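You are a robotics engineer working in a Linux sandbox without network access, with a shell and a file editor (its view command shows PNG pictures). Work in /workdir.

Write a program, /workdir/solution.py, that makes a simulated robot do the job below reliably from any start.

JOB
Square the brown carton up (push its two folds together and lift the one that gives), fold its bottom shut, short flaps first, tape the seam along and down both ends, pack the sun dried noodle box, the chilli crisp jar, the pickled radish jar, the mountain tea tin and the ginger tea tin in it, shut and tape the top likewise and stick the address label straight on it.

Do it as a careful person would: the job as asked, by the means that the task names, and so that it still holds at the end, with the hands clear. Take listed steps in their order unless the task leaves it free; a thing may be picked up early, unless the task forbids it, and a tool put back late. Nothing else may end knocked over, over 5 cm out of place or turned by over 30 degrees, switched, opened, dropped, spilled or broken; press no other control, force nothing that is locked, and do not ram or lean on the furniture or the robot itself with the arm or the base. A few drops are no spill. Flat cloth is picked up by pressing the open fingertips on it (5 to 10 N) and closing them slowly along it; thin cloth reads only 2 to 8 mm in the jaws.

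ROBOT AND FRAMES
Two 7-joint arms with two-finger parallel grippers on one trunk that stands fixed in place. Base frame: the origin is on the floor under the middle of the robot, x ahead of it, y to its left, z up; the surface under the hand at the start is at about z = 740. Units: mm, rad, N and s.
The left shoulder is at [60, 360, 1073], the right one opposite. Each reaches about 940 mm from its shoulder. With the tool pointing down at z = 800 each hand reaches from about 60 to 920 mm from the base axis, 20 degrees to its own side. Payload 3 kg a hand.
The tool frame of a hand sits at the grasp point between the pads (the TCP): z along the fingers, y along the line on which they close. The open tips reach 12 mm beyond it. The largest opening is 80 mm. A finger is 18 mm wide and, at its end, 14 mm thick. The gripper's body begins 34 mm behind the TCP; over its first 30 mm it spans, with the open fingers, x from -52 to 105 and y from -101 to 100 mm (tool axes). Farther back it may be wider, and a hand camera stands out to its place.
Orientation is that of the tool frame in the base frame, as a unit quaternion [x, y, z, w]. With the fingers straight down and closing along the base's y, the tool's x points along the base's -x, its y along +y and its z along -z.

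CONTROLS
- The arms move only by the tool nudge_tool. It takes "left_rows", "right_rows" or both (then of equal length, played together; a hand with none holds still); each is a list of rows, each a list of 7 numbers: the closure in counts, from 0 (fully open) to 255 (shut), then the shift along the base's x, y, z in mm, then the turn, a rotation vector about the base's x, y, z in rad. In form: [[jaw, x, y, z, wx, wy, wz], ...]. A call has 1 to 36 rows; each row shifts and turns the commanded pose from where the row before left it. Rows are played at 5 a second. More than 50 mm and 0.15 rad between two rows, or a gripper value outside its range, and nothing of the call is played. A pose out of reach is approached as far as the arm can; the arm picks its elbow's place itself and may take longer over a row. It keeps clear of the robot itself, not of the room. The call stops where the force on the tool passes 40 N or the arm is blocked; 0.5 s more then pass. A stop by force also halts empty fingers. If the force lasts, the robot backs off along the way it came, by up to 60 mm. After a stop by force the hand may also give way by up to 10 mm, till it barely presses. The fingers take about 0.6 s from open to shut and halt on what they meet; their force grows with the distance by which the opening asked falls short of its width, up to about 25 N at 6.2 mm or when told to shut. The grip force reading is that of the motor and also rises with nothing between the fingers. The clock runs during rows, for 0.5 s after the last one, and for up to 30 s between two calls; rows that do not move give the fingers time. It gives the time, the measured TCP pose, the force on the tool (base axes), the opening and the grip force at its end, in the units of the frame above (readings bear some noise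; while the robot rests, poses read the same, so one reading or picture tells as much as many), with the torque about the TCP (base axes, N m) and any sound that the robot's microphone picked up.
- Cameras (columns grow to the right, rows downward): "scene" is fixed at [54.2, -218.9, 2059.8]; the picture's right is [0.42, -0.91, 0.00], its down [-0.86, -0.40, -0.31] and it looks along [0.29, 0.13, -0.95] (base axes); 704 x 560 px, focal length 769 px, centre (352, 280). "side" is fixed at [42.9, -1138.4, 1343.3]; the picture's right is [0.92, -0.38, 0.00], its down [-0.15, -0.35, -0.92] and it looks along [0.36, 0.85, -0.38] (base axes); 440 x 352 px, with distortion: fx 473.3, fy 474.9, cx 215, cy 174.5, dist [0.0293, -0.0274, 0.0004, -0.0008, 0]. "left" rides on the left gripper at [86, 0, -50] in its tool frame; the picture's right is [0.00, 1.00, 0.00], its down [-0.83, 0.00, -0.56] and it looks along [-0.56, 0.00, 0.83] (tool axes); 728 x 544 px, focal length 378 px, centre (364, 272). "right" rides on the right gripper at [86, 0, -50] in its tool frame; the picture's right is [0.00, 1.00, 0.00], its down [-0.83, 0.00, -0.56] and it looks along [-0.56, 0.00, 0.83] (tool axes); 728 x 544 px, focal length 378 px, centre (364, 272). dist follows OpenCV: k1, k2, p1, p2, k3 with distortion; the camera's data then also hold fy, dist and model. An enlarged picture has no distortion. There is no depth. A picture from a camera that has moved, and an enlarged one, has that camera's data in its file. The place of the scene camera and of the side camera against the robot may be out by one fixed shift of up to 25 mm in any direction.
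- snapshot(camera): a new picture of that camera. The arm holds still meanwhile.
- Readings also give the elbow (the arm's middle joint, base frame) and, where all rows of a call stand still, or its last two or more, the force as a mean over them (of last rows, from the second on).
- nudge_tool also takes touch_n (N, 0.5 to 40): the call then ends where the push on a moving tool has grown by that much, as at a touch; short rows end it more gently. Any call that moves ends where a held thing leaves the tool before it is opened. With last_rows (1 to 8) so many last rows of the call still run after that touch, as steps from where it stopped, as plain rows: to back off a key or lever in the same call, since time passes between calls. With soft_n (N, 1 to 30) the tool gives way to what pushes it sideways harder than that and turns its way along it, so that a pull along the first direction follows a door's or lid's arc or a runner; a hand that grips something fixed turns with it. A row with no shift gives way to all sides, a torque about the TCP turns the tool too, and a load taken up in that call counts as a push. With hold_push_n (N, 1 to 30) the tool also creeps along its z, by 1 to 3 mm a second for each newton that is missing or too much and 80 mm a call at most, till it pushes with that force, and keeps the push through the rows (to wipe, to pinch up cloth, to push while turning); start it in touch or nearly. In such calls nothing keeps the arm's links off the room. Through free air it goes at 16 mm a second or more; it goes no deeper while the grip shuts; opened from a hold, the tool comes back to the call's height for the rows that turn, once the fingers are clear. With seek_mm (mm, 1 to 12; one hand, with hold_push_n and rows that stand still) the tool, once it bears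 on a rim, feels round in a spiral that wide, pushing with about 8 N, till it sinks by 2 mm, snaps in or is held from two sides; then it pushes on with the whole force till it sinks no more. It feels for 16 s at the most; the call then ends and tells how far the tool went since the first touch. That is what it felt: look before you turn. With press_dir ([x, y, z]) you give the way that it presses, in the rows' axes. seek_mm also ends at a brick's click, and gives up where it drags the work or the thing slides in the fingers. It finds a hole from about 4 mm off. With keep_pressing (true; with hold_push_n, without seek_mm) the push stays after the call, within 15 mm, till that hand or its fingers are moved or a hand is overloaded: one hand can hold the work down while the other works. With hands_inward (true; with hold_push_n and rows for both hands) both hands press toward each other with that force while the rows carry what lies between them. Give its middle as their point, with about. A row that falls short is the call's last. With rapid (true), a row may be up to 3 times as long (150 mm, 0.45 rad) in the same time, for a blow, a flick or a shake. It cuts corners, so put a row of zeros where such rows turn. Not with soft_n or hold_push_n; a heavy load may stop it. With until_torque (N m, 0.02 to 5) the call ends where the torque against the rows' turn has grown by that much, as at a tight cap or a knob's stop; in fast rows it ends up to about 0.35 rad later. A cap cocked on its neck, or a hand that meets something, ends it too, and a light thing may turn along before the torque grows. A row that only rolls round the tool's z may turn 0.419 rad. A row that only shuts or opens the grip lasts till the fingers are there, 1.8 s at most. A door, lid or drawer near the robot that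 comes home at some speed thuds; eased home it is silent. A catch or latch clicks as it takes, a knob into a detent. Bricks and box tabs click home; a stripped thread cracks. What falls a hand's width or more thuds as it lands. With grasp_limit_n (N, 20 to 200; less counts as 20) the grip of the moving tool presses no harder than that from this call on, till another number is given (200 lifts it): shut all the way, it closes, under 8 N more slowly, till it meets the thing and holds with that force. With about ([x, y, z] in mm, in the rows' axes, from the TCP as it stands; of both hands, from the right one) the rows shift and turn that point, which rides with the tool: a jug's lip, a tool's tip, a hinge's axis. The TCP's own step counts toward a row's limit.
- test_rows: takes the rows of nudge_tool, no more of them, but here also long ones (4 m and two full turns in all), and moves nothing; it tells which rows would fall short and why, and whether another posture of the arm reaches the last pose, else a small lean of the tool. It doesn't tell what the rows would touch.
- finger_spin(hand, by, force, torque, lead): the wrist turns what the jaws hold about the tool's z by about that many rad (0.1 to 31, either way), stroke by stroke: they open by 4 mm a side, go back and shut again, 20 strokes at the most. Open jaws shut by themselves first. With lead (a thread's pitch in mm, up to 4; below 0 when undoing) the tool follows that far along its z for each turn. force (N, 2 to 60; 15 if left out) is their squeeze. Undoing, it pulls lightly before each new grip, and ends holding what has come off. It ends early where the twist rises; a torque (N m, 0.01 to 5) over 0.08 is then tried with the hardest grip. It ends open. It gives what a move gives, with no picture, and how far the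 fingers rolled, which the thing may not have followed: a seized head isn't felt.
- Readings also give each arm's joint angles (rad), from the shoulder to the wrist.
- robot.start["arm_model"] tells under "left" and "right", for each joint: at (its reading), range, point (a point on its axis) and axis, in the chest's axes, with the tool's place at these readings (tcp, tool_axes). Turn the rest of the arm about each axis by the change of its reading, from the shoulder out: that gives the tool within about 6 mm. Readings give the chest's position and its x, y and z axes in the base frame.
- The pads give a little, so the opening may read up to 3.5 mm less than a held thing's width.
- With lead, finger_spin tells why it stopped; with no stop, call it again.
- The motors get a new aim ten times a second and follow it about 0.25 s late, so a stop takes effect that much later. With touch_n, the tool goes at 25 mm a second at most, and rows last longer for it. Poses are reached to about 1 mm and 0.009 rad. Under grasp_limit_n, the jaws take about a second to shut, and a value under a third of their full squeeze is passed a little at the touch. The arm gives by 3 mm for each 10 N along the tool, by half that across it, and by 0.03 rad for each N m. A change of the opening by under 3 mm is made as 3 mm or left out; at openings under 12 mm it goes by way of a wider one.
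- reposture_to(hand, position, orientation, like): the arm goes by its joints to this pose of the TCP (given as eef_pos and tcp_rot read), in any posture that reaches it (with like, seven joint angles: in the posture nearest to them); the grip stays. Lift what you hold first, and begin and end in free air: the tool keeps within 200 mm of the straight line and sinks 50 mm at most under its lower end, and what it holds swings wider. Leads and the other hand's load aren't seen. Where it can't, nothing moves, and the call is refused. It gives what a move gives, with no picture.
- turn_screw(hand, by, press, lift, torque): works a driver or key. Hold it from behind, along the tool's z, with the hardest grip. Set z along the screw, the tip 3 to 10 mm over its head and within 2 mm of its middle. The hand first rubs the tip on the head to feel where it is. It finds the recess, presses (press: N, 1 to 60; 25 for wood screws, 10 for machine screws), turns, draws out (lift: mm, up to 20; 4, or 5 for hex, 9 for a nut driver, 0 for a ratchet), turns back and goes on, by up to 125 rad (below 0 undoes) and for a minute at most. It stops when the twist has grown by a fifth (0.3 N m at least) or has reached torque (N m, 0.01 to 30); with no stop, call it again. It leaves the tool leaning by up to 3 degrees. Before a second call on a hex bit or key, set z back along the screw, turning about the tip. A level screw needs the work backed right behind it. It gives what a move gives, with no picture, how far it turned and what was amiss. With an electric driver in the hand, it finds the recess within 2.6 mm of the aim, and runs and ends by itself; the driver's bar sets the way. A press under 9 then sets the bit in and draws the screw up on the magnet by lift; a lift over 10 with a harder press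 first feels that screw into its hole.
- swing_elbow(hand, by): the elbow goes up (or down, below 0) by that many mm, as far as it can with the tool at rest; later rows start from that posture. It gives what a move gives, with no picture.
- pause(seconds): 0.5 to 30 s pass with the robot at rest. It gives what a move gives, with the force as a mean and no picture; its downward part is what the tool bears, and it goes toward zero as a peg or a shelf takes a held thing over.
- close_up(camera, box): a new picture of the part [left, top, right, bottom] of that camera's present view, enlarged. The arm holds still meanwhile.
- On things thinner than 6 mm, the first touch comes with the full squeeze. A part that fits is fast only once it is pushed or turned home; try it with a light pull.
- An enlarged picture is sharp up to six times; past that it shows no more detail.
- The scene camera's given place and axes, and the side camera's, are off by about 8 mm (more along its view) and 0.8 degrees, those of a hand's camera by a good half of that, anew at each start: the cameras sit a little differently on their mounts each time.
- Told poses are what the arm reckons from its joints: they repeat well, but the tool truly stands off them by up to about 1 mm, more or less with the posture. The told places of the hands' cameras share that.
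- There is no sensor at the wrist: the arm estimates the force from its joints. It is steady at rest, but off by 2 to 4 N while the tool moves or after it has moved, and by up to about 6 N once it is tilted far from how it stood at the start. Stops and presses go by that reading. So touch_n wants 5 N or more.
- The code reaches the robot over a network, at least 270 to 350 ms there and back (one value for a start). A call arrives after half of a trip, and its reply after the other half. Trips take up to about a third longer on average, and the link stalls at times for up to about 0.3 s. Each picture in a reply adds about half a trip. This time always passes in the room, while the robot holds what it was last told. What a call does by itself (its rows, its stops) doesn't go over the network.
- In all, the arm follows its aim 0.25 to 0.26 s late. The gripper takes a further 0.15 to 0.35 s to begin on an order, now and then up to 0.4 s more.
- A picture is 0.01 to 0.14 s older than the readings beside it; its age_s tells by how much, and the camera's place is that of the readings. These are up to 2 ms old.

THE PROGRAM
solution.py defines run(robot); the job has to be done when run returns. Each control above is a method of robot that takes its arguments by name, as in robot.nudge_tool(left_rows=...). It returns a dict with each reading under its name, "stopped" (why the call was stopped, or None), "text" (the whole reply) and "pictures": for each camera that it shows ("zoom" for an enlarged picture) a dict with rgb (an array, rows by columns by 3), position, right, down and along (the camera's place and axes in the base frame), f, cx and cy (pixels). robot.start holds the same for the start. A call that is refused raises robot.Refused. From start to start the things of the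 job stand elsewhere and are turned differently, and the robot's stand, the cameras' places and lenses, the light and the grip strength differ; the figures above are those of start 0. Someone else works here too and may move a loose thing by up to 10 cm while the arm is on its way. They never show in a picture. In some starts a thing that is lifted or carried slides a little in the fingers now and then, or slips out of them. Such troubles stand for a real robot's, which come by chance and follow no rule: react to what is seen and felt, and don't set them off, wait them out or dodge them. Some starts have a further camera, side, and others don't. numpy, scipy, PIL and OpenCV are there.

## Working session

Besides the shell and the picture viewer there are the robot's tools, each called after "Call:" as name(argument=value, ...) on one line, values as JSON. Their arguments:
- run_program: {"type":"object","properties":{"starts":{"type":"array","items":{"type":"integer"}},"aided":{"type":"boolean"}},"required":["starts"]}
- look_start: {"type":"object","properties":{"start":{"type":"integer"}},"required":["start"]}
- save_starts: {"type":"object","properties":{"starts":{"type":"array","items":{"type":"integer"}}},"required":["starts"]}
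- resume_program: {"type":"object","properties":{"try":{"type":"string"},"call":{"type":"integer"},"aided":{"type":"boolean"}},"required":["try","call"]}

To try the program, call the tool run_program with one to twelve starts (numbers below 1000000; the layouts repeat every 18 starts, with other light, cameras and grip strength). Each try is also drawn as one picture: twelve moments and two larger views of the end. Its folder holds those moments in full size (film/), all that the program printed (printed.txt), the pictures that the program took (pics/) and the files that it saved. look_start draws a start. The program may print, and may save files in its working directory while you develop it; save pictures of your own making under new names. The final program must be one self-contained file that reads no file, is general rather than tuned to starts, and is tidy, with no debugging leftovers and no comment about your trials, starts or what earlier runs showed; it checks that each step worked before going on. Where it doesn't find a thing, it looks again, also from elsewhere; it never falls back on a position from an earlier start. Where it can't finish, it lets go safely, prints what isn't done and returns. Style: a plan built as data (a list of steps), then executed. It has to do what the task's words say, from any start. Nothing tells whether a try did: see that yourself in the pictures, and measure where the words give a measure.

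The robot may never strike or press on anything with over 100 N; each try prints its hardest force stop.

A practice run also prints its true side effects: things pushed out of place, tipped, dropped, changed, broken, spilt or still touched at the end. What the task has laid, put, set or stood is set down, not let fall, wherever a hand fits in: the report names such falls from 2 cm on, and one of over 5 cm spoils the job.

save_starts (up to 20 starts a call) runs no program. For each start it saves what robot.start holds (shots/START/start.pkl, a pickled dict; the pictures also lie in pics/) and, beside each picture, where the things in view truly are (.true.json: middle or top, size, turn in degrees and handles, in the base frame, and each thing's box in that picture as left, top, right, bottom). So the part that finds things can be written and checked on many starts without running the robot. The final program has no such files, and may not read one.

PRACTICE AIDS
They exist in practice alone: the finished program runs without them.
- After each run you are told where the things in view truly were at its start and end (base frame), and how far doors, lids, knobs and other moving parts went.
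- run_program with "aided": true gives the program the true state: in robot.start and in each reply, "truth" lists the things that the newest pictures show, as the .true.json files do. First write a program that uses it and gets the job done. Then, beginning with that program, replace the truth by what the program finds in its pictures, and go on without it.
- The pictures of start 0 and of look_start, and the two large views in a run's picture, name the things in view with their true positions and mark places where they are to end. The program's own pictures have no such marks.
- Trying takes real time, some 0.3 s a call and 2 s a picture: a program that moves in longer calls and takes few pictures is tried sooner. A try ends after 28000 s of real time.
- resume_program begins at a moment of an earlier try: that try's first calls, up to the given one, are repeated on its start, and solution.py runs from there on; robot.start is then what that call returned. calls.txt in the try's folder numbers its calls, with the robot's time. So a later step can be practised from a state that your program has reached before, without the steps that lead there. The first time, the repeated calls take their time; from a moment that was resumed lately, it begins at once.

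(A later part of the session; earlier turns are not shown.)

```bash
cd /workdir && cat src/e_carton.py
```

```text
# ---------------------------------------------------------------- moves on the carton. Its frame has the origin in
# the middle of the walls, x across the seam and away from the robot, y along the seam, z toward the flaps at hand

BOTTOM_UP, UPRIGHT = TABLE + 119, TABLE + 50        # height of that origin
LID = 52                                            # outer face of the shut flaps
ACROSS = axes(-Z, Y)                                # fingers down, closing across the seam
CARD = (1.5, 8)                                     # what the jaws read on a flap


def placed(frame, moves):
    """The moves, given in the frame's axes, in those of the base."""
    def place(point):
        return (frame @ point[0], point[1]) if isinstance(point, tuple) else frame @ point
    return [move._replace(ways={h: [place(p) for p in way] for h, way in move.ways.items()}) for move in moves]


def from_above(moves):
    """The moves, with each hand coming down from the travelling height and going up to it again."""
    ways, out = strokes(moves), []
    for move in moves:
        fresh = {h: [raised(ways[h][0])] for h in move.ways if all(h not in m.ways for m in out)}
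        out += [Move(fresh), move] if fresh else [move]
    return out + [go(hand, raised(way[-1])) for hand, way in ways.items()]


def clear_of_table(carton, foot, head, gap):
    """The carton's pose, moved up or down till its lowest edge is `gap` over the table."""
    lowest = min(apply(carton, (x, 0, z))[2] for x in (-74, 74) for z in (-foot, head))
    return shift(z=TABLE + gap - lowest) @ carton


def square_up(flat):
    """The hands push the flat's two folds together and lift the right one; then the right hand hooks over it and
    bends the walls well past upright, so that they spring back square. Angles are those of the short walls."""
    def left_fold(angle):
        return flat @ shift(0, 170 - 100 * (cos_sin(40)[0] - cos_sin(np.clip(angle, 40, 90))[0]))

    def right_fold(angle, inward, down):
        c, s = cos_sin(angle)
        return vec(0, -200 - 140 * c - 4 * s + inward, 4 + 140 * s - down)

    def stop(angle, press):
        (c, s), tilt = cos_sin(angle), np.interp(angle, (15, 55), (0, 12))
        pose = touch((0, 0, np.interp(angle, (30, 60), (2, 5)) + 16 * cos_sin(tilt)[1]), turn(X, -tilt) @ ACROSS, (-8, 0, 12))
        knuckles = apply(pose, [(-52, 0, -42), (-52, 0, -80)]) - 4 * Z
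        return left_fold(angle) @ shift(0, max(4 * s, *(4 - knuckles @ (0, s, c)) / s) - press) @ pose

    def prise(hand, stage):
        angle, press = stage[:2]
        pose = stop(angle, press) if hand == 'left' else left_fold(angle) @ touch(
            right_fold(angle, press, np.interp(angle, (2, 60), (7, 10))), ACROSS, (8, 0, 12))
        return shift(z=sum(stage[2:])) @ pose, 0

    def hook(angle, inward, down=1):
        return left_fold(angle) @ touch(right_fold(angle, inward, down - 4), turn(X, 15) @ DOWN, (0, -30, -4))

    def opening(hand, angle):
        press = np.interp(angle, (12, 27), (4, 2))
        return stop(angle, press) if hand == 'left' else hook(angle, press, np.interp(angle, (88, 102), (1, 5)))

    return from_above([
        both(prise, (2, -7, 80)), both(prise, (2, -7, 20)), both(prise, (2, -7), step=5, guard=15), both(prise, (2, 9.5), step=1.5),
        both(prise, *[(a, np.interp(a, (6, 14, 25), (9.5, 4.5, 2.5))) for a in range(3, 41)]),
        go('right', prise('right', (40, -4)), prise('right', (20, -14)), prise('right', (20, -14, 90)), step=10),
        go('right', (hook(12, -12, -70), 64), hook(12, -12, -10), hook(12, -12), step=20),
        both(opening, *range(12, 103, 3), step=10),
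        go('left', stop(102, -15), step=5), go('left', shift(z=150) @ stop(102, -30)),
        go('right', *[hook(a, 0, 5) for a in range(104, 125, 2)], step=10),
        go('right', *[hook(a, 0, 4) for a in np.arange(124.5, 138, 0.5)], touch=8, wait=6),
        go('right', *[hook(a, 0, np.interp(a, (75, 95, 125), (-10, 0, 3))) for a in range(125, 74, -5)], step=10),
        go('right', hook(75, -40, -70), step=20)])


def stand_up(lying, goal, hand, camera):
    """Takes the lying carton by its upper long flap and stands it at the goal with that flap up."""
    foot, pitch = goal[2, 3] - TABLE, 35

    def rolled(angle):
        return lying @ shift(-74, 0, -foot) @ turn(Y, angle) @ shift(74, 0, foot)

    def on_flap(carton, skew=0):
        return carton @ shift(72, 0, 100) @ turn(Y, skew) @ axes(-Z, camera * Y)

    start, end = on_flap(lying, pitch), on_flap(goal)
    lift = [(on_flap(rolled(a), pitch - a), 7 + 28 * math.tan(math.radians(pitch - a))) for a in range(0, pitch + 1, 5)]
    carry = [on_flap(clear_of_table(blend(rolled(pitch), goal, s), foot, 119, 14)) for s in np.linspace(0, 1, 9)]
    return from_above([go(hand, (shift(*lying[:3, 2] * 55) @ start, 80), step=30), go(hand, start, step=30),
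                       go(hand, lift[0]), go(hand, *lift[1:], step=8), go(hand, (lift[-1][0], 0), width=CARD),
                       go(hand, *carry, step=20, width=CARD), go(hand, end, step=4), go(hand, (end, 40))])


def squeezed(start, way, across, opening, lean=0):
    """Both hands press the sides of their fingers on the ends of the carton at `start` and lead it along the way."""
    def at_end(hand, frame, room, lift=0):
        return shift(z=lift) @ frame @ shift(across, SIDE[hand] * (114 + room), 33) @ turn(Y, lean) @ axes(-Z, SIDE[hand] * Y)

    return from_above([both(lambda hand, lift: (at_end(hand, start, 18, lift), opening), 90),
                       both(lambda hand, room: at_end(hand, start, room), 18, step=15),
                       both(lambda hand, room: at_end(hand, start, room), -3.5, step=4),
                       both(lambda hand, frame: at_end(hand, frame, -3.5), *way, step=8),
                       both(lambda hand, room: at_end(hand, way[-1], room), 18 if opening else 45, step=8)])


def carries(carton, goal):
    way = [shift(z=14) @ blend(carton, goal, s) for s in np.linspace(0, 1, 9)] + [goal]
    return [squeezed(carton, way, across, opening, lean) for across, opening, lean in ((0, 70, 0), (25, 50, 9))]


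def tip_over(carton, lying, roll=66):
    """The hands roll the bottom-up carton most of the way; then its edge drags on the table and it turns in the grip."""
    def leaning(angle):
        return lying @ turn(Y, 180) @ shift(74, 0, -48) @ turn(Y, angle - 90) @ shift(-74, 0, 48)

    def slipped(angle):
        return leaning(angle) @ shift(-52, 0, 33) @ turn(Y, roll - angle) @ shift(52, 0, -33)

    ahead = shift(*lying[:3, 2] * 50) @ leaning(roll)
    way = [clear_of_table(blend(carton, ahead, s), 119, LID, 10) for s in np.linspace(0, 1, 13)]
    return squeezed(carton, way + [slipped(a) for a in np.linspace(roll, 90, 7)], -52, 0)


def fold_short_flap(carton, hand, side, peak=108):
    """The shut fingers take a short flap by its free edge and crease it past the flat."""
    def on_edge(angle, press):
        c, s = cos_sin(angle)
        return shift(-28, side * (102 - 71 * s + 4 * c), 56 + 71 * c + 4 * s - press) @ DOWN

    return from_above(placed(carton, [
        go(hand, (on_edge(0, -7), 0)), go(hand, on_edge(0, 3.5), step=3),
        go(hand, *[on_edge(a, 3.5) for a in np.linspace(0, peak, 19)[1:]], step=8, wait=8),
        go(hand, *[on_edge(a, 0) for a in np.linspace(peak, 45, 6)[1:]], on_edge(45, -70), step=20)]))


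def bend_flaps(carton, first, last, far=None, splay=0, wait=0):
    """Both hands push the short flaps, or the long ones with the hand `far` on the far one, from one angle to
    another. Angles count outward from upright. The hands lean away from each other by `splay`."""
    def on_flap(hand, stage):
        angle, lift = stage
        flap = turn(Z, 90 * SIDE[hand]) @ shift(102, 0, 44) if far is None else turn(Z, 180 * (hand != far)) @ shift(72, 0, 48)
        (c, s), lean = cos_sin(angle), max(0, 14 - 0.1 * angle)
        on_edge = push * (angle - lean) < 0
        place = (71 if on_edge else 60) * vec(s, 0, c) - 2 * push * vec(c, 0, -s) + lift * Z
        corner = 8 * push * np.sign(cos_sin(angle - lean)[0]), 0, 0 if on_edge else 12
        return carton @ flap @ touch(place, turn(Y, lean) @ turn(X, -splay * SIDE[far or hand]) @ axes(-Z, X), corner), 0

    push = np.sign(last - first)
    start, release = first - 12 * push, last - 30 * push
    return from_above([both(on_flap, (start, 60)), both(on_flap, (start, 0), step=20),
                       both(on_flap, *[(a, 0) for a in np.linspace(start, last, 25)[1:]], step=10, wait=wait),
                       both(on_flap, *[(a, 0) for a in np.linspace(last, release, 6)[1:]], (release, 110), step=15)])


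def fold_long_flaps(carton, hand, pitch, far, near, crease):
    """This hand rolls each long flap in by its end, from these angles, while the other holds down what is folded."""
    holder, end = OTHER[hand], SIDE[hand]

    def pinch(side, angle, out=0):
        c, s = cos_sin(pitch)
        return (shift(70 * side, 0, 48) @ turn(Y, -angle * side) @ shift(2 * side, end * (91 + out), 54)
                @ axes(vec(0, -end * c, -s), Z))

    def roll(side, start):
        return [go(hand, (pinch(side, start, 70), 60), step=30), go(hand, pinch(side, start), step=20),
                go(hand, (pinch(side, start), 0), width=CARD), go(hand, *[pinch(side, a) for a in np.linspace(start, 60, 13)[1:]])]

    def leave(side):
        return [go(hand, (pinch(side, 60), 12)), go(hand, pinch(side, 60, 70), step=15)]

    def on_far_flap(height):
        return touch((36, -60 * end, LID + height), turn(Y, 25) @ DOWN, (-8, 0, 12))

    def on_short_flaps(height):
        return shift(-38, 0, 56 + height) @ DOWN

    def on_both(height, aside=0):
        return shift(aside, -70 * end, 60 + height) @ axes(-Z, -end * Y)

    return from_above(placed(carton, [
        go(holder, (on_short_flaps(60), 80)), go(holder, on_short_flaps(0), step=10), *roll(1, -far),
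        go(holder, on_short_flaps(104)), go(holder, (on_far_flap(95), 0), on_far_flap(40)),
        go(holder, on_far_flap(21), step=8), *leave(1), go(holder, on_far_flap(-1), step=6), *roll(-1, -near),
        go(holder, on_far_flap(80), step=30), go(holder, (on_both(85, 10), 80), on_both(68, 10), step=30),
        go(holder, on_both(48, 10), (on_both(40, 5), 66), (on_both(30), 50), step=5, guard=18), *leave(-1),
        go(holder, on_both(-1), step=6, wait=crease), go(holder, on_both(75), step=15)]))


DROOP = 19                                          # the tape gun sags till its handle lies on the hand's camera
GUN_IN_HAND = turn(Y, DROOP)                        # gun axes: x toward the handle's tail, z toward the plate
GRASP = 75.0                                        # from the roll's middle to the jaws, along the handle
HANDLE = (17, 30)
ROLLER = vec(-103 - GRASP, -34.4, 0)
GUN_BODY = np.array(beads((121, 0, 0), (-2, 0, 0), 19, 6) + beads((-142, -15, -12), (-172, -28, -12), 19, 2)
                    + beads((-142, -15, 12), (-172, -28, 12), 19, 2)
                    + [[30 * math.cos(a) - GRASP, 30 * math.sin(a) + 27, 0, 34] for a in np.arange(6) * math.pi / 3])
GUN_BODY[:, :3] = apply(GUN_IN_HAND, GUN_BODY[:, :3])


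def gun_pose(along, height, slope):
    """The roller's axis `along` the pull, which runs toward -y; the handle rises at `slope` over the pull."""
    c, s = cos_sin(slope)
    return touch((0, -along, height), axes(-X, vec(0, -c, s)), ROLLER) @ np.linalg.inv(GUN_IN_HAND)


def holder_pose(along, height, aside=0):
    """One open finger on each long flap; as `aside` goes to 1 the hand turns and leans toward the robot."""
    return shift(0, -along, LID + height) @ turn(Z, 40 * aside) @ turn(X, -25 * aside) @ ACROSS @ shift(-8, 0, -12)


def gun_grasp(gun, lean, above=0):
    """`gun` has its origin under the roll's middle and its x toward the roller."""
    return gun @ shift(-GRASP, -27.3, 29 + above) @ DOWN @ turn(Y, -lean)


def take_gun(gun, lean):
    grasp = gun_grasp(gun, lean)
    return from_above([go('right', (gun_grasp(gun, lean, 150), 80)),
                       go('right', (gun_grasp(gun, lean, 55), 50)), go('right', grasp, step=15, guard=12),
                       go('right', (grasp, 0), squeeze=GENTLE, width=HANDLE),
                       go('right', gun_grasp(gun, lean, 100), step=10, wait=1.5),
                       go('right', gun_grasp(gun, lean, 100), squeeze=FIRM, width=HANDLE)])


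def put_gun(gun, lean):
    """The sagging roller end meets the table first; the gun then levels itself in the jaws as they go down."""
    grasp = gun_grasp(gun, lean, 0.5)
    return from_above([go('right', gun_grasp(gun, lean, 110), step=20), go('right', grasp, step=6),
                       go('right', (grasp, 50)), go('right', gun_grasp(gun, lean, 70), step=15)])


def hold_lid(carton):
    """The left hand presses both long flaps shut and leans out of the gun's way."""
    return placed(carton, [
        go('left', (holder_pose(62, 150), 80)), go('left', holder_pose(62, 70)),
        go('left', holder_pose(62, 40), (holder_pose(62, 25), 64), (holder_pose(62, 8), 50), step=5, guard=20),
        go('left', *[holder_pose(62, 5 - 6 * s, s) for s in (0, 0.25, 0.5, 0.75, 1)], step=8),
        go('left', holder_pose(62, -5, 1), step=8)])


def lay_tape(carton, first, last):
    """Up one end, along the seam and down the other end, with the handle at slopes from `first` to `last`."""
    def gun(*points, step=4, sound=None):
        return go('right', *[gun_pose(*point) for point in points], step=step, sound=sound)

    def holder(along, height, back=0):
        return shift(-back) @ holder_pose(along, height, 1)

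    return placed(carton, [
        gun((-135, 100, 105), step=45), gun((-135, 40, first), (-124, 13, first), step=20),
        gun((-108, 13, first), (-104, 44, first), step=3, sound='rip'), gun((-121, 46, first), (-121, 68, 105), step=8),
        gun((-96, 68, 95), (-93, 60, 95), (-84, 60, 95)),
        go('left', holder(62, 30), step=10), go('left', holder(40, 38, 130), step=25, slack=35),
        go('left', holder(-20, 50, 150), step=25, slack=35),
        gun((0, 60, 85), (80, 60, 72), step=8, sound='rip'),
        go('left', holder(-65, 35, 100), holder(-65, 25), step=25), go('left', holder(-65, -5), step=6),
        gun((102, 60, 70), (124, 61, 65)), gun((124, 58, last), (122, 42, last), step=15),
        gun((111, 42, last), (108, 11, last), step=3, sound='rip'), gun((112, 10, 40), (112, 10, 54), step=8, sound='snap'),
        gun((140, 10, 45), (160, 130, 65), step=20), go('left', holder(-65, 60), step=15)])


# ---------------------------------------------------------------- moves on the goods

def drag(hand, start, end, spread):
    """The fingertips bear down on a thing's top, at the pose `start`, and slide it over the table."""
    way = [blend(start, end, share) for share in np.linspace(0, 1, 5)]
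    return from_above([go(hand, (shift(z=80) @ start, 80)), go(hand, (shift(z=2) @ start, spread), step=15),
                       go(hand, *[start] * 8, push=6), go(hand, *way, step=5, push=6), go(hand, shift(z=60) @ end, step=15)])


def pick(hand, grasp, width):
    return [go(hand, (shift(z=110) @ grasp, 80)), go(hand, (shift(z=55) @ grasp, width + 13), step=30),
            go(hand, grasp, step=10, guard=10), go(hand, (grasp, 0), squeeze=GENTLE, width=(width - 7, width + 4))]


def set_down(hand, release, width, height, aside=(0, 0)):
    """The thing comes down `aside` of its place at first, to pass its neighbour."""
    entry, held = shift(*aside, 32) @ release, (width - 7, width + 4)
    return [go(hand, raised(entry, height), step=20, width=held), go(hand, entry, shift(z=16) @ release, step=5, guard=14, width=held),
            go(hand, shift(z=-1) @ release, step=2, touch=8), go(hand, (release, width + 5), stay=True),
            go(hand, shift(z=60) @ release, step=10, squeeze=FIRM), go(hand, (shift(z=130) @ release, 80))]


def transfer(hand, grasp, width, out, height, release, aside):
    """Picks up a thing of that width, draws it `out`, carries it with the TCP at that height and sets it down."""
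    free = shift(*out, 3) @ grasp
    return from_above(pick(hand, grasp, width) + [go(hand, free, step=4), go(hand, raised(free, height), step=20)]
                      + set_down(hand, release, width, height, aside))


# ---------------------------------------------------------------- moves on the label. Its frame has x along it, toward
# the feeder; the fingers pinch the near end and point along the label, sloping down by `pitch`

def label_pinch(along, height, pitch, camera):
    c, s = cos_sin(pitch)
    return touch((along, 0, height), axes(vec(c, 0, -s), camera * Y), (0, 0, 12))


def peel_label(label, hand, camera):
    def pinch(back=0, up=0):
        return label @ label_pinch(-39 - back, 74 + up, 37, camera)

    return from_above([go(hand, (pinch(55, 90), 80)), go(hand, (pinch(40), 36), step=20), go(hand, pinch(), step=5, guard=10),
                       go(hand, (pinch(), 0)), go(hand, pinch(-36, 70), step=3), go(hand, pinch(-20, 130), step=10)])


LABEL_BODY = np.array(beads((0, 0, 45), (0, 0, 75), 32, 2))


def lay_label(place, hand, camera):
    """The free end meets the lid first and the rest bends down after it; the other hand holds it as the fingers slide off."""
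    def pinch(height, back=0):
        return label_pinch(50 - math.sqrt(86 ** 2 - min(height, 66) ** 2) - back, height, 45, camera)

    def press(height):
        return touch((30 + max(0, height - 10), 0, height), turn(Y, 28) @ axes(-Z, X), (8, 0, 12))

    other = OTHER[hand]
    return from_above(placed(place, [
        go(hand, (pinch(140), 0)), go(hand, pinch(85), step=15), go(hand, *[pinch(h) for h in range(67, 15, -3)], step=4),
        go(other, (press(75), 22)), go(other, press(10), step=15), go(other, press(-6), step=1.5, touch=6),
        go(hand, (pinch(17), 12)), go(hand, pinch(17, 28), step=2), go(hand, pinch(70, 70), step=15),
        go(other, press(10), press(75), step=15)]))


def press_label(label, hand, yaw):
    """The fingertips dab the label down from its middle outward, along its centre and then along its edges."""
    def over(along, height):
        return label @ stand(along, 0, yaw, height + 12) @ DOWN

    dabs = [over(along, height) for along in (0, -20, -40, 20, 40) for height in (6, 1, -4, -4, -4, 6)]
    return from_above([go(hand, (over(0, 60), 0)), go(hand, over(0, 6), step=10, guard=10), go(hand, *dabs, step=10),
                       go(hand, (dabs[0], 32)), go(hand, *dabs, step=10)])
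```

```bash
cd /workdir && cat src/g_job.py src/i_run.py src/z_dev.py
```

```text
# ---------------------------------------------------------------- what is known about the work

BODIES = {name: [(shift(z=KINDS[name].size[2]), KINDS[name].size['jar' in name:])] for name in GOODS}
BODIES.update({
    'gun': [(shift(z=29), (50, 29)), (shift(-125, -27.3, 29), (65, 13, 17)), (shift(75, -45, 29), (40, 28, 29))],
    'label': [(shift(33, 0, 37.5), (60, 60, 37.5)), (shift(z=74), (50, 31, 1))],
    'leaflet': [(shift(48, 0, 133) @ turn(Y, 20), (5, 210, 141))],
    'flat': [(shift(z=7), (118, 169, 7))]})
STRAIGHT = (0, 0, 0, 0)             # angles of the left, right, far and near flaps


def bodies(name, pose):
    return [(pose @ offset, half) for offset, half in BODIES[name]]


def carton_boxes(carton, flaps):
    if carton[2, 2] < 0.5:
        return [(carton, (74, 104, 119))]
    height = carton[2, 3] - TABLE
    return [(carton @ shift(z=-height) @ offset, half) for offset, half in standing_boxes(height, *flaps)]


def filling(boxes):
    return np.vstack([cloud(box) for box in boxes])


def lying_at(pose):
    return stand(*pose[:2, 3], yaw_of(pose), TABLE + 74) @ turn(Y, -90)


def look_pose(target, bearing, elevation, range_):
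    """The tool pose from which the hand's camera looks at the target."""
    c, s = cos_sin(elevation)
    camera = shift(*target) @ turn(Z, bearing) @ shift(-range_ * c, 0, range_ * s)
    return camera @ turn(Y, elevation - 56) @ DOWN @ shift(-86, 0, 50)


class Task(NamedTuple):
    """Something to be done on the carton."""
    variants: object                # gives the lists of moves that would do it, for a pose of the carton
    flaps: tuple = STRAIGHT         # the most room that the flaps take meanwhile
    touching: tuple = WORK
    loads: dict = {}


class Job:
    def __init__(self, robot):
        self.rig, self.eyes = Rig(robot), Eyes()
        self.at = {}                                # the poses of the things on the table
        self.table = self.half_width = None
        self.bench = None                           # where the flat is to be squared up
        self.carton, self.flaps = None, STRAIGHT
        self.views = []                             # the last ones that showed the carton
        self.barred = []                            # poses of the carton at which the present step was out of reach
        self.carrier = self.way_back = None         # the hand that holds a thing, and the moves that would put it back

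    def note(self, name, pose):
        self.at[name], self.rig.things[name] = pose, bodies(name, pose)

    def forget(self, name):
        del self.at[name], self.rig.things[name]

    def note_carton(self, pose, flaps):
        self.carton, self.flaps, self.rig.things['carton'] = pose, tuple(flaps), carton_boxes(pose, flaps)

    @property
    def goods(self):
        return [name for name in GOODS if name in self.at]

    def on_table(self, points):
        return apply(np.linalg.inv(self.table), points)

    def inset(self, points):
        """How far the outermost of the points lies inside the table's near and side edges."""
        x, y, _ = self.on_table(points).T
        return min(x.min(), self.half_width - np.abs(y).max())

    # ------------------------------------------------------------ looking

    def snap(self, hand):
        return View(hand, self.rig.robot.snapshot(camera=hand)['pictures'][hand])

    def look(self, hand, poses):
        """A view from the first of the poses that is easy to reach, as a list; empty if none can be reached."""
        try:
            self.rig.perform([[go(hand, (pose, 80))] for pose in poses], ())
        except OutOfReach:
            return []
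        return [self.snap(hand)]

    def look_round(self, target, bearing=50, range_=430):
        """A view of the target from each hand. Things that have been moved meanwhile are noted."""
        views = [view for hand in HANDS for view in self.look(hand, [
            look_pose(target, -SIDE[hand] * (bearing + aside), elevation, range_)
            for elevation in (56, 68) for aside in (0, -15, 15, -30, 30)])]
        for name in [name for name in GOODS + ('gun', 'label') if name in self.at]:
            self.track(views, name, 30)
        return views

    def seek(self, views, name, frame, size):
        """Seeks a thing before the leaflet and apart from the things that are known."""
        def allowed(points):
            before = apply(np.linalg.inv(self.at['leaflet']), points)
            free = (before[..., 0] < -15) | (np.abs(before[..., 1]) > 225)
            for other in set(self.at) & {'gun', *GOODS} - {name}:
                apart = 200 if other == 'gun' and name in GOODS else 42
                free &= np.linalg.norm(points[..., :2] - self.at[other][:2, 3], axis=-1) > apart
            return free
        return find(self.eyes, views, name, frame, size, allowed)

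    def track(self, views, name, least=0):
        """Notes where the thing is now, if that is at least so far from its last place. False if it isn't seen."""
        sight = self.seek(views, name, self.at[name], 2 * [140 + 1.3 * np.abs(KINDS[name].parts[0][:, :2]).max()])
        moved = np.linalg.norm(difference(sight.pose, self.at[name])[0])
        seen = sight.support > (0.3 if moved < 10 else 0.6)
        if seen and moved >= least:
            self.note(name, sight.pose)
        return seen

    def see(self, name):
        """Looks at a thing from both hands, and from elsewhere till they show it."""
        views = []
        for bearing in (50, 20, 80):
            views += self.look_round(self.at[name][:3, 3], bearing, 430 if name in ('flat', 'gun') else 330)
            if self.track(views[-2:], name) or self.track(views, name):
                return self.at[name]
        raise Trouble('the %s is not to be seen' % name)

    def see_carton(self, shape, expected, further, doubt):
        views = []
        for bearing, range_ in ((50, 430), (25, 480), (75, 480)):
            views += self.look_round(vec(*expected[:2, 3], TABLE + 90), bearing, range_)
            guess = np.r_[expected[:2, 3], yaw_of(expected), further]
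            sight = find_carton(self.eyes, views, shape, guess, np.r_[30, 30, 15, doubt])
            if sight.support > 0.5:
                self.views = views
                return sight.values
        raise Trouble('the carton is not to be seen as it should be')

    def see_lying(self, expected, shut):
        """Notes where the carton lies and gives its skew."""
        *place, skew = self.see_carton(lying_parts(shut), expected, [0], [30])
        self.note_carton(lying_at(stand(*place)), STRAIGHT)
        return skew

    def see_standing(self, expected, flaps):
        values = self.see_carton(standing_parts(expected[2, 3] - TABLE), expected, flaps, np.where(np.less(flaps, -30), 2, 20))
        self.note_carton(stand(*values[:3], expected[2, 3]), values[3:])

    def approach(self, name, plan, options, touching=WORK):
        """Hovers over a thing till a look confirms its place. Gives the best option and the rest of its moves."""
        for _ in range(4):
            planned = self.at[name]
            index, moves = self.rig.prepare([plan(planned, *option) for option in options], touching + (name,))
            self.rig.play(moves[:2])
            if not self.track([self.snap(*moves[0].ways)], name):
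                self.see(name)
            elif distance(planned, self.at[name]) < 10:
                return options[index], plan(self.at[name], *options[index])[2:]
        raise Trouble('the %s is not to be seen' % name)

    # ------------------------------------------------------------ choosing places for the carton

    def ease(self, tasks, carton, floor, enough):
        """The score of the hardest of the tasks with the carton at that pose."""
        things, loads = dict(self.rig.things), self.rig.loads
        score = enough
        if any(distance(pose, carton) < 20 for pose in self.barred):
            return -1
        for task in tasks:
            self.rig.things['carton'], self.rig.loads = carton_boxes(carton, task.flaps), task.loads
            score = min(score, (gap(self.rig.boxes(task.touching + WORK), filling(self.rig.things['carton'])) - 2) / 40)
            if score > floor:
                score = min(score, self.rig.choose(task.variants(carton), task.touching, floor, score)[0])
            if score <= floor:
                break
        self.rig.things, self.rig.loads = things, loads
        return score

    def station(self, tasks, near, later=()):
        """A pose on the table, not far from the given one, at which the tasks are easy, if possible the later ones too."""
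        poses = [stand(x, y, yaw, near[2, 3]) for x in range(380, 800, 20) for y in range(-360, 60, 25)
                 for yaw in np.arange(-45, 50, 7.5)]
        poses = [pose for pose in poses if self.inset(apply(pose, [(-72, 0, 0), (0, 104, 0), (0, -104, 0)])) > 8]
        poses.sort(key=lambda pose: distance(pose, near))
        for wanted, candidates, floor in [([*later, *tasks], poses[:200], 0.13)] * bool(later) + [(tasks, poses[::2], 0)]:
            best = floor, None
            for count, pose in enumerate(candidates):
                if best[1] is not None and best[0] >= 0.24 - 0.0006 * count:
                    break
                score = self.ease(wanted, pose, best[0], 0.24)
                best = (score, pose) if score > best[0] else best
            if best[1] is not None:
                return best[1]
        raise OutOfReach('there is no place for the carton where the arms can work on it')

    def stage(self, tasks, near, least=0):
        """Brings the standing carton to where the tasks are easy, unless they score over `least` where it is."""
        for limit in (least, least / 2, 0):
            if self.ease(tasks, self.carton, limit, 0.15) > limit:
                return
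            carried = Task(lambda goal: carries(self.carton, goal), self.flaps)
            goal = self.station(tasks + [carried], stand(*near, self.carton[2, 3]))
            self.rig.perform(carried.variants(goal))
            self.note_carton(goal, self.flaps)
            self.see_standing(goal, self.flaps)

    def do(self, task):
        try:
            self.rig.perform(task.variants(self.carton), task.touching)
        except OutOfReach:
            self.barred.append(self.carton)
            raise

    # ------------------------------------------------------------ letting go

    def withdraw(self):
        """Takes the hands off the work, whatever they were doing."""
        rig = self.rig
        loaded = [hand for hand in HANDS if hand == self.carrier and rig.width(hand) > 15]
        for hand in HANDS:
            here = rig.aim[hand]
            if hand not in loaded and rig.jaws[hand] == 0 and rig.width(hand) > 1:
                rig.nudge(go(hand, (here, rig.width(hand) + 10), squeeze=FIRM))
                rig.nudge(go(hand, here @ shift(z=-40), step=10, slack=40))
        for hand in HANDS[::-1] * 2:
            try:
                rig.park(hand)
            except Trouble:
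                continue
        self.carrier, rig.loads = None, {}
        if loaded:
            rig.perform([self.way_back], tuple(rig.things))


def attempt(job, text, step, *arguments):
    """Tries a step up to three times, taking the hands off the work after each failure."""
    job.barred = []
    for _ in range(3):
        try:
            step(job, *arguments)
            return True
        except (Trouble, job.rig.robot.Refused) as trouble:
            print('could not %s: %s' % (text, trouble))
        try:
            job.withdraw()
        except (Trouble, job.rig.robot.Refused) as trouble:
            print('could not take the hands away: %s' % trouble)
    return False


def run(robot):
    job = Job(robot)
    for done, entry in enumerate(PLAN):
        if not attempt(job, *entry):
            print('not done: ' + '; '.join(text for text, *_ in PLAN[done:]))
            return


# ================================================================ development only
import pickle, time, sys
np.set_printoptions(precision=1, suppress=True, linewidth=200)
class Spy:
    """counts the calls and prints one line for each"""
    def __init__(s, robot, n=0, loud=True):
        s.r = robot; s.n = n; s.Refused = robot.Refused; s.start = dict(robot.start); s.loud = loud; s.T = {}; s.at = 0
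        if 'left_eef_pos' not in s.start: s.start.update(s.pause(seconds=0.5))
        if 'arm_model' not in s.start: s.start.update(ARM0)
    def __getattr__(s, name):
        def call(**kw):
            try: r = getattr(s.r, name)(**kw)
            except s.Refused as e:
                print('REFUSED', name, str(e)[:200]); raise
            s.n += 1
            if 'truth' in r and r.get('pictures'): s.T = {**(s.T if name == 'snapshot' and s.n - s.at < 9 else {}), **{t['name']: t for t in r['truth']}}; s.at = s.n
            hands = [h for h in HANDS if h + '_rows' in kw or kw.get('hand') == h] if name != 'test_rows' else []
            extra = [l for l in r['text'].split('\n') if l and not l.startswith(('t:', 'left_', 'right_', 'chest', 'stops so far', 'hardest press', 'left joints', 'right joints', 'left joint', 'right joint'))] if hands else []
            extra = [e for e in extra if 'allow a turn' not in e and 'as much as was asked' not in e]
            if hands and (s.loud or extra):
                print('%3d' % s.n, ' | '.join('%s %s F%s w%.0f' % (h[0], np.round(r[h + '_eef_pos']).astype(int), np.round(r[h + '_force']).astype(int), r[h + '_grip_width']) for h in hands),
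                      *([np.array(r[hands[0] + '_joint angles'])] if name == 'reposture_to' else []), *[e[:150] for e in extra])
            return r
        return call
def snap(rig, names=('wall', 'bottom'), cam='side', box=None, around=None, size=200):
    spy = rig.robot
    if around is not None:
        c = CAMS[cam]; d = vec(*around) - c['position']; z = d @ c['along']
        u, v, r = c['cx'] + c['f'] * (d @ c['right']) / z, c['cy'] + c['f'] * (d @ c['down']) / z, c['f'] * size / z
        H, W = c['shape']; box = [int(max(0, u - r)), int(max(0, v - r * .8)), int(min(W, u + r)), int(min(H, v + r * .8))]
    spy.close_up(camera=cam, box=box) if box else spy.snapshot(camera=cam)
    out = []
    for n, t in sorted(spy.T.items()):
        if any(k in n for k in names) and 'leaflet' not in n:
            n = n.replace('brown carton ', '').replace(' flap', '').replace('bottom', 'b').replace(' top', ' t')
            out.append('%s %.0f' % (n, t['now']) if 'now' in t else '%s %s y%s t%s' % (n, t.get('centre', t.get('top')), t.get('yaw'), t.get('tilt')))
    print('%3d SNAP' % spy.n, '; '.join(out))
    return spy.T
_choose = Rig.choose
_prepare = Rig.prepare
def choose(self, variants, touching=WORK, floor=-np.inf, enough=0.35):
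    self.last = r = _choose(self, variants, touching, floor, enough); return r
def prepare(self, variants, touching=WORK):
    try: return _prepare(self, variants, touching)
    finally:
        if touching and self.last[0] < 0.15: print('    score %.2f #%s' % self.last[:2])
Rig.choose, Rig.prepare = choose, prepare
_travel = Rig.travel
def travel(self, hand, pose, goal):
    sc = self.route(hand, goal, self.outline(OTHER[hand]))[0]
    if sc < 0.2: print('    route %s %.2f' % (hand, sc))
    _travel(self, hand, pose, goal)
Rig.travel = travel
TRUE = {'noodle box': 'sun dried noodle box', 'chilli jar': 'chilli crisp jar', 'radish jar': 'pickled radish jar', 'mountain tin': 'mountain tea tin', 'ginger tin': 'ginger tea tin', 'label': 'address label'}
def true_pose(T, name):
    if name == 'gun' and 'red tape gun' in T and T['red tape gun'].get('handles'): t = T['red tape gun']; return stand(*t['handles'][0][:2], t['yaw']) @ shift(130.2, 27.3)
    if name == 'flat' and 'brown carton' in T: t = T['brown carton']; return stand(*t['centre'][:2], t['yaw'] + 90) @ shift(0, -70)
    if TRUE.get(name) in T: t = T[TRUE[name]]; return stand(*t['centre'][:2], t['yaw'] + 90 * (name == 'label'))
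_track = Job.track
def track(self, views, name, least=0):
    old = self.at[name]; seen = _track(self, views, name, least); out = []
    P = true_pose(self.rig.robot.T, name)
    if seen and distance(old, self.at[name]) > 8: out.append('%s moved %.0f' % (name, distance(old, self.at[name])))
    if not seen and not least: out.append('%s unseen' % name)
    if P is not None:
        d = np.linalg.inv(P) @ self.at[name]; a = wrap(yaw_of(d), KINDS[name].period) * (KINDS[name].period > 10)
        if np.hypot(*d[:2, 3]) > (12 if least else 3) or abs(a) > (15 if least else 3): out.append('%s%s off %.0f %.0f %.0f' % (name, '' if seen else ' (unseen)', *d[:2, 3], a))
    if out: print('%3d track:' % self.rig.robot.n, '; '.join(out))
    return seen
Job.track = track
_find_carton = find_carton
def find_carton(eyes, views, shape, guess, doubt):
    s = _find_carton(eyes, views, shape, guess, doubt); spy = JOB[0].rig.robot; T = spy.T; true = ''
    if 'brown carton' in T and 'brown carton back wall' in T:
        f, k = vec(*T['brown carton']['centre']), vec(*T['brown carton back wall']['centre'])
        true = 'true %s %.1f %s' % ((f + k) / 2, wrap(T['brown carton']['yaw'] - 90, 180), {n[13:-5]: round(t['now']) for n, t in sorted(T.items()) if 'now' in t and 'brown' in n})
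    print('%3d carton' % spy.n, guess[:3], '->', s.values, 's%.2f' % s.support, true)
    if KEEP: pickle.dump((eyes.mount, [v.raw for v in views], guess, tuple(s), T), open('see%03d.pkl' % spy.n, 'wb'))
    return s
_view = View.__init__
def view(self, hand, picture):
    _view(self, hand, picture); self.raw = hand, {**picture, 'rgb': cv2.imencode('.png', picture['rgb'])[1]}
View.__init__ = view
JOB, KEEP = [], True
def state(job):
    return pickle.dumps(({k: v for k, v in vars(job).items() if k not in ('rig', 'eyes', 'views', 'way_back')}, job.eyes.mount, job.rig.things, job.rig.jaws, job.rig.loads, job.rig.robot.n))
def begin(robot):
    global CAMS, FIRST
    if not STATES:
        job, FIRST = Job(Spy(robot, 0, False)), 0
        CAMS = {c: {**p, 'position': np.array(p['position']), 'shape': p['rgb'].shape[:2]} for c, p in robot.start['pictures'].items() if c in ('side', 'scene')}
    else:
        spy = Spy(robot, 0, False); blob, FIRST, CAMS = STATES[min(STATES, key=lambda t: abs(t - spy.start['t']))]
        own, mount, things, jaws, loads, n = pickle.loads(blob); spy.n += n; job = Job(spy)
        vars(job).update(own); job.eyes.mount, job.rig.things, job.rig.jaws, job.rig.loads = mount, things, jaws, loads
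    JOB.append(job); return job
def steps(job, first=None, last=99):
    for k, (text, step, *args) in list(enumerate(PLAN))[FIRST if first is None else first:last + 1]:
        open('state%02d.pkl' % k, 'wb').write(state(job)); t0 = time.process_time()
        print('== %d %s (call %d)' % (k, text, job.rig.robot.n))
        if not attempt(job, text, step, *args): return False
        if k > 9 and step is not pack or k == 18: shot(job)
        if time.process_time() - t0 > 60: print('   cpu %.0f' % (time.process_time() - t0))
    open('state%02d.pkl' % (k + 1), 'wb').write(state(job)); print('== end (call %d)' % job.rig.robot.n)
    return True
_withdraw = Job.withdraw
def shot(job, names=('zzz',)):
    snap(job.rig, names, 'side' if 'side' in CAMS else 'scene', around=(480, -30, 790) if job.carton is None else job.carton[:3, 3], size=330)
def withdraw(job):
    print('   at', {h[0]: (job.rig.pose(h)[:3, 3].round().tolist(), job.rig.width(h)) for h in HANDS}); shot(job); _withdraw(job)
Job.withdraw = withdraw
def watch(job, names=('wall',), cam='side', around=None, size=220, only=None):
    """a picture after each move"""
    rig = job.rig; rig.robot.loud = True; plain = rig.nudge; count = [0]
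    def nudge(move):
        try: return plain(move)
        finally:
            low = min(rig.aim[h][2, 3] for h in move.ways) < 1000
            if low and (only is None or count[0] in only): snap(rig, names, cam, around=around, size=size)
            count[0] += low
    rig.nudge = nudge
```

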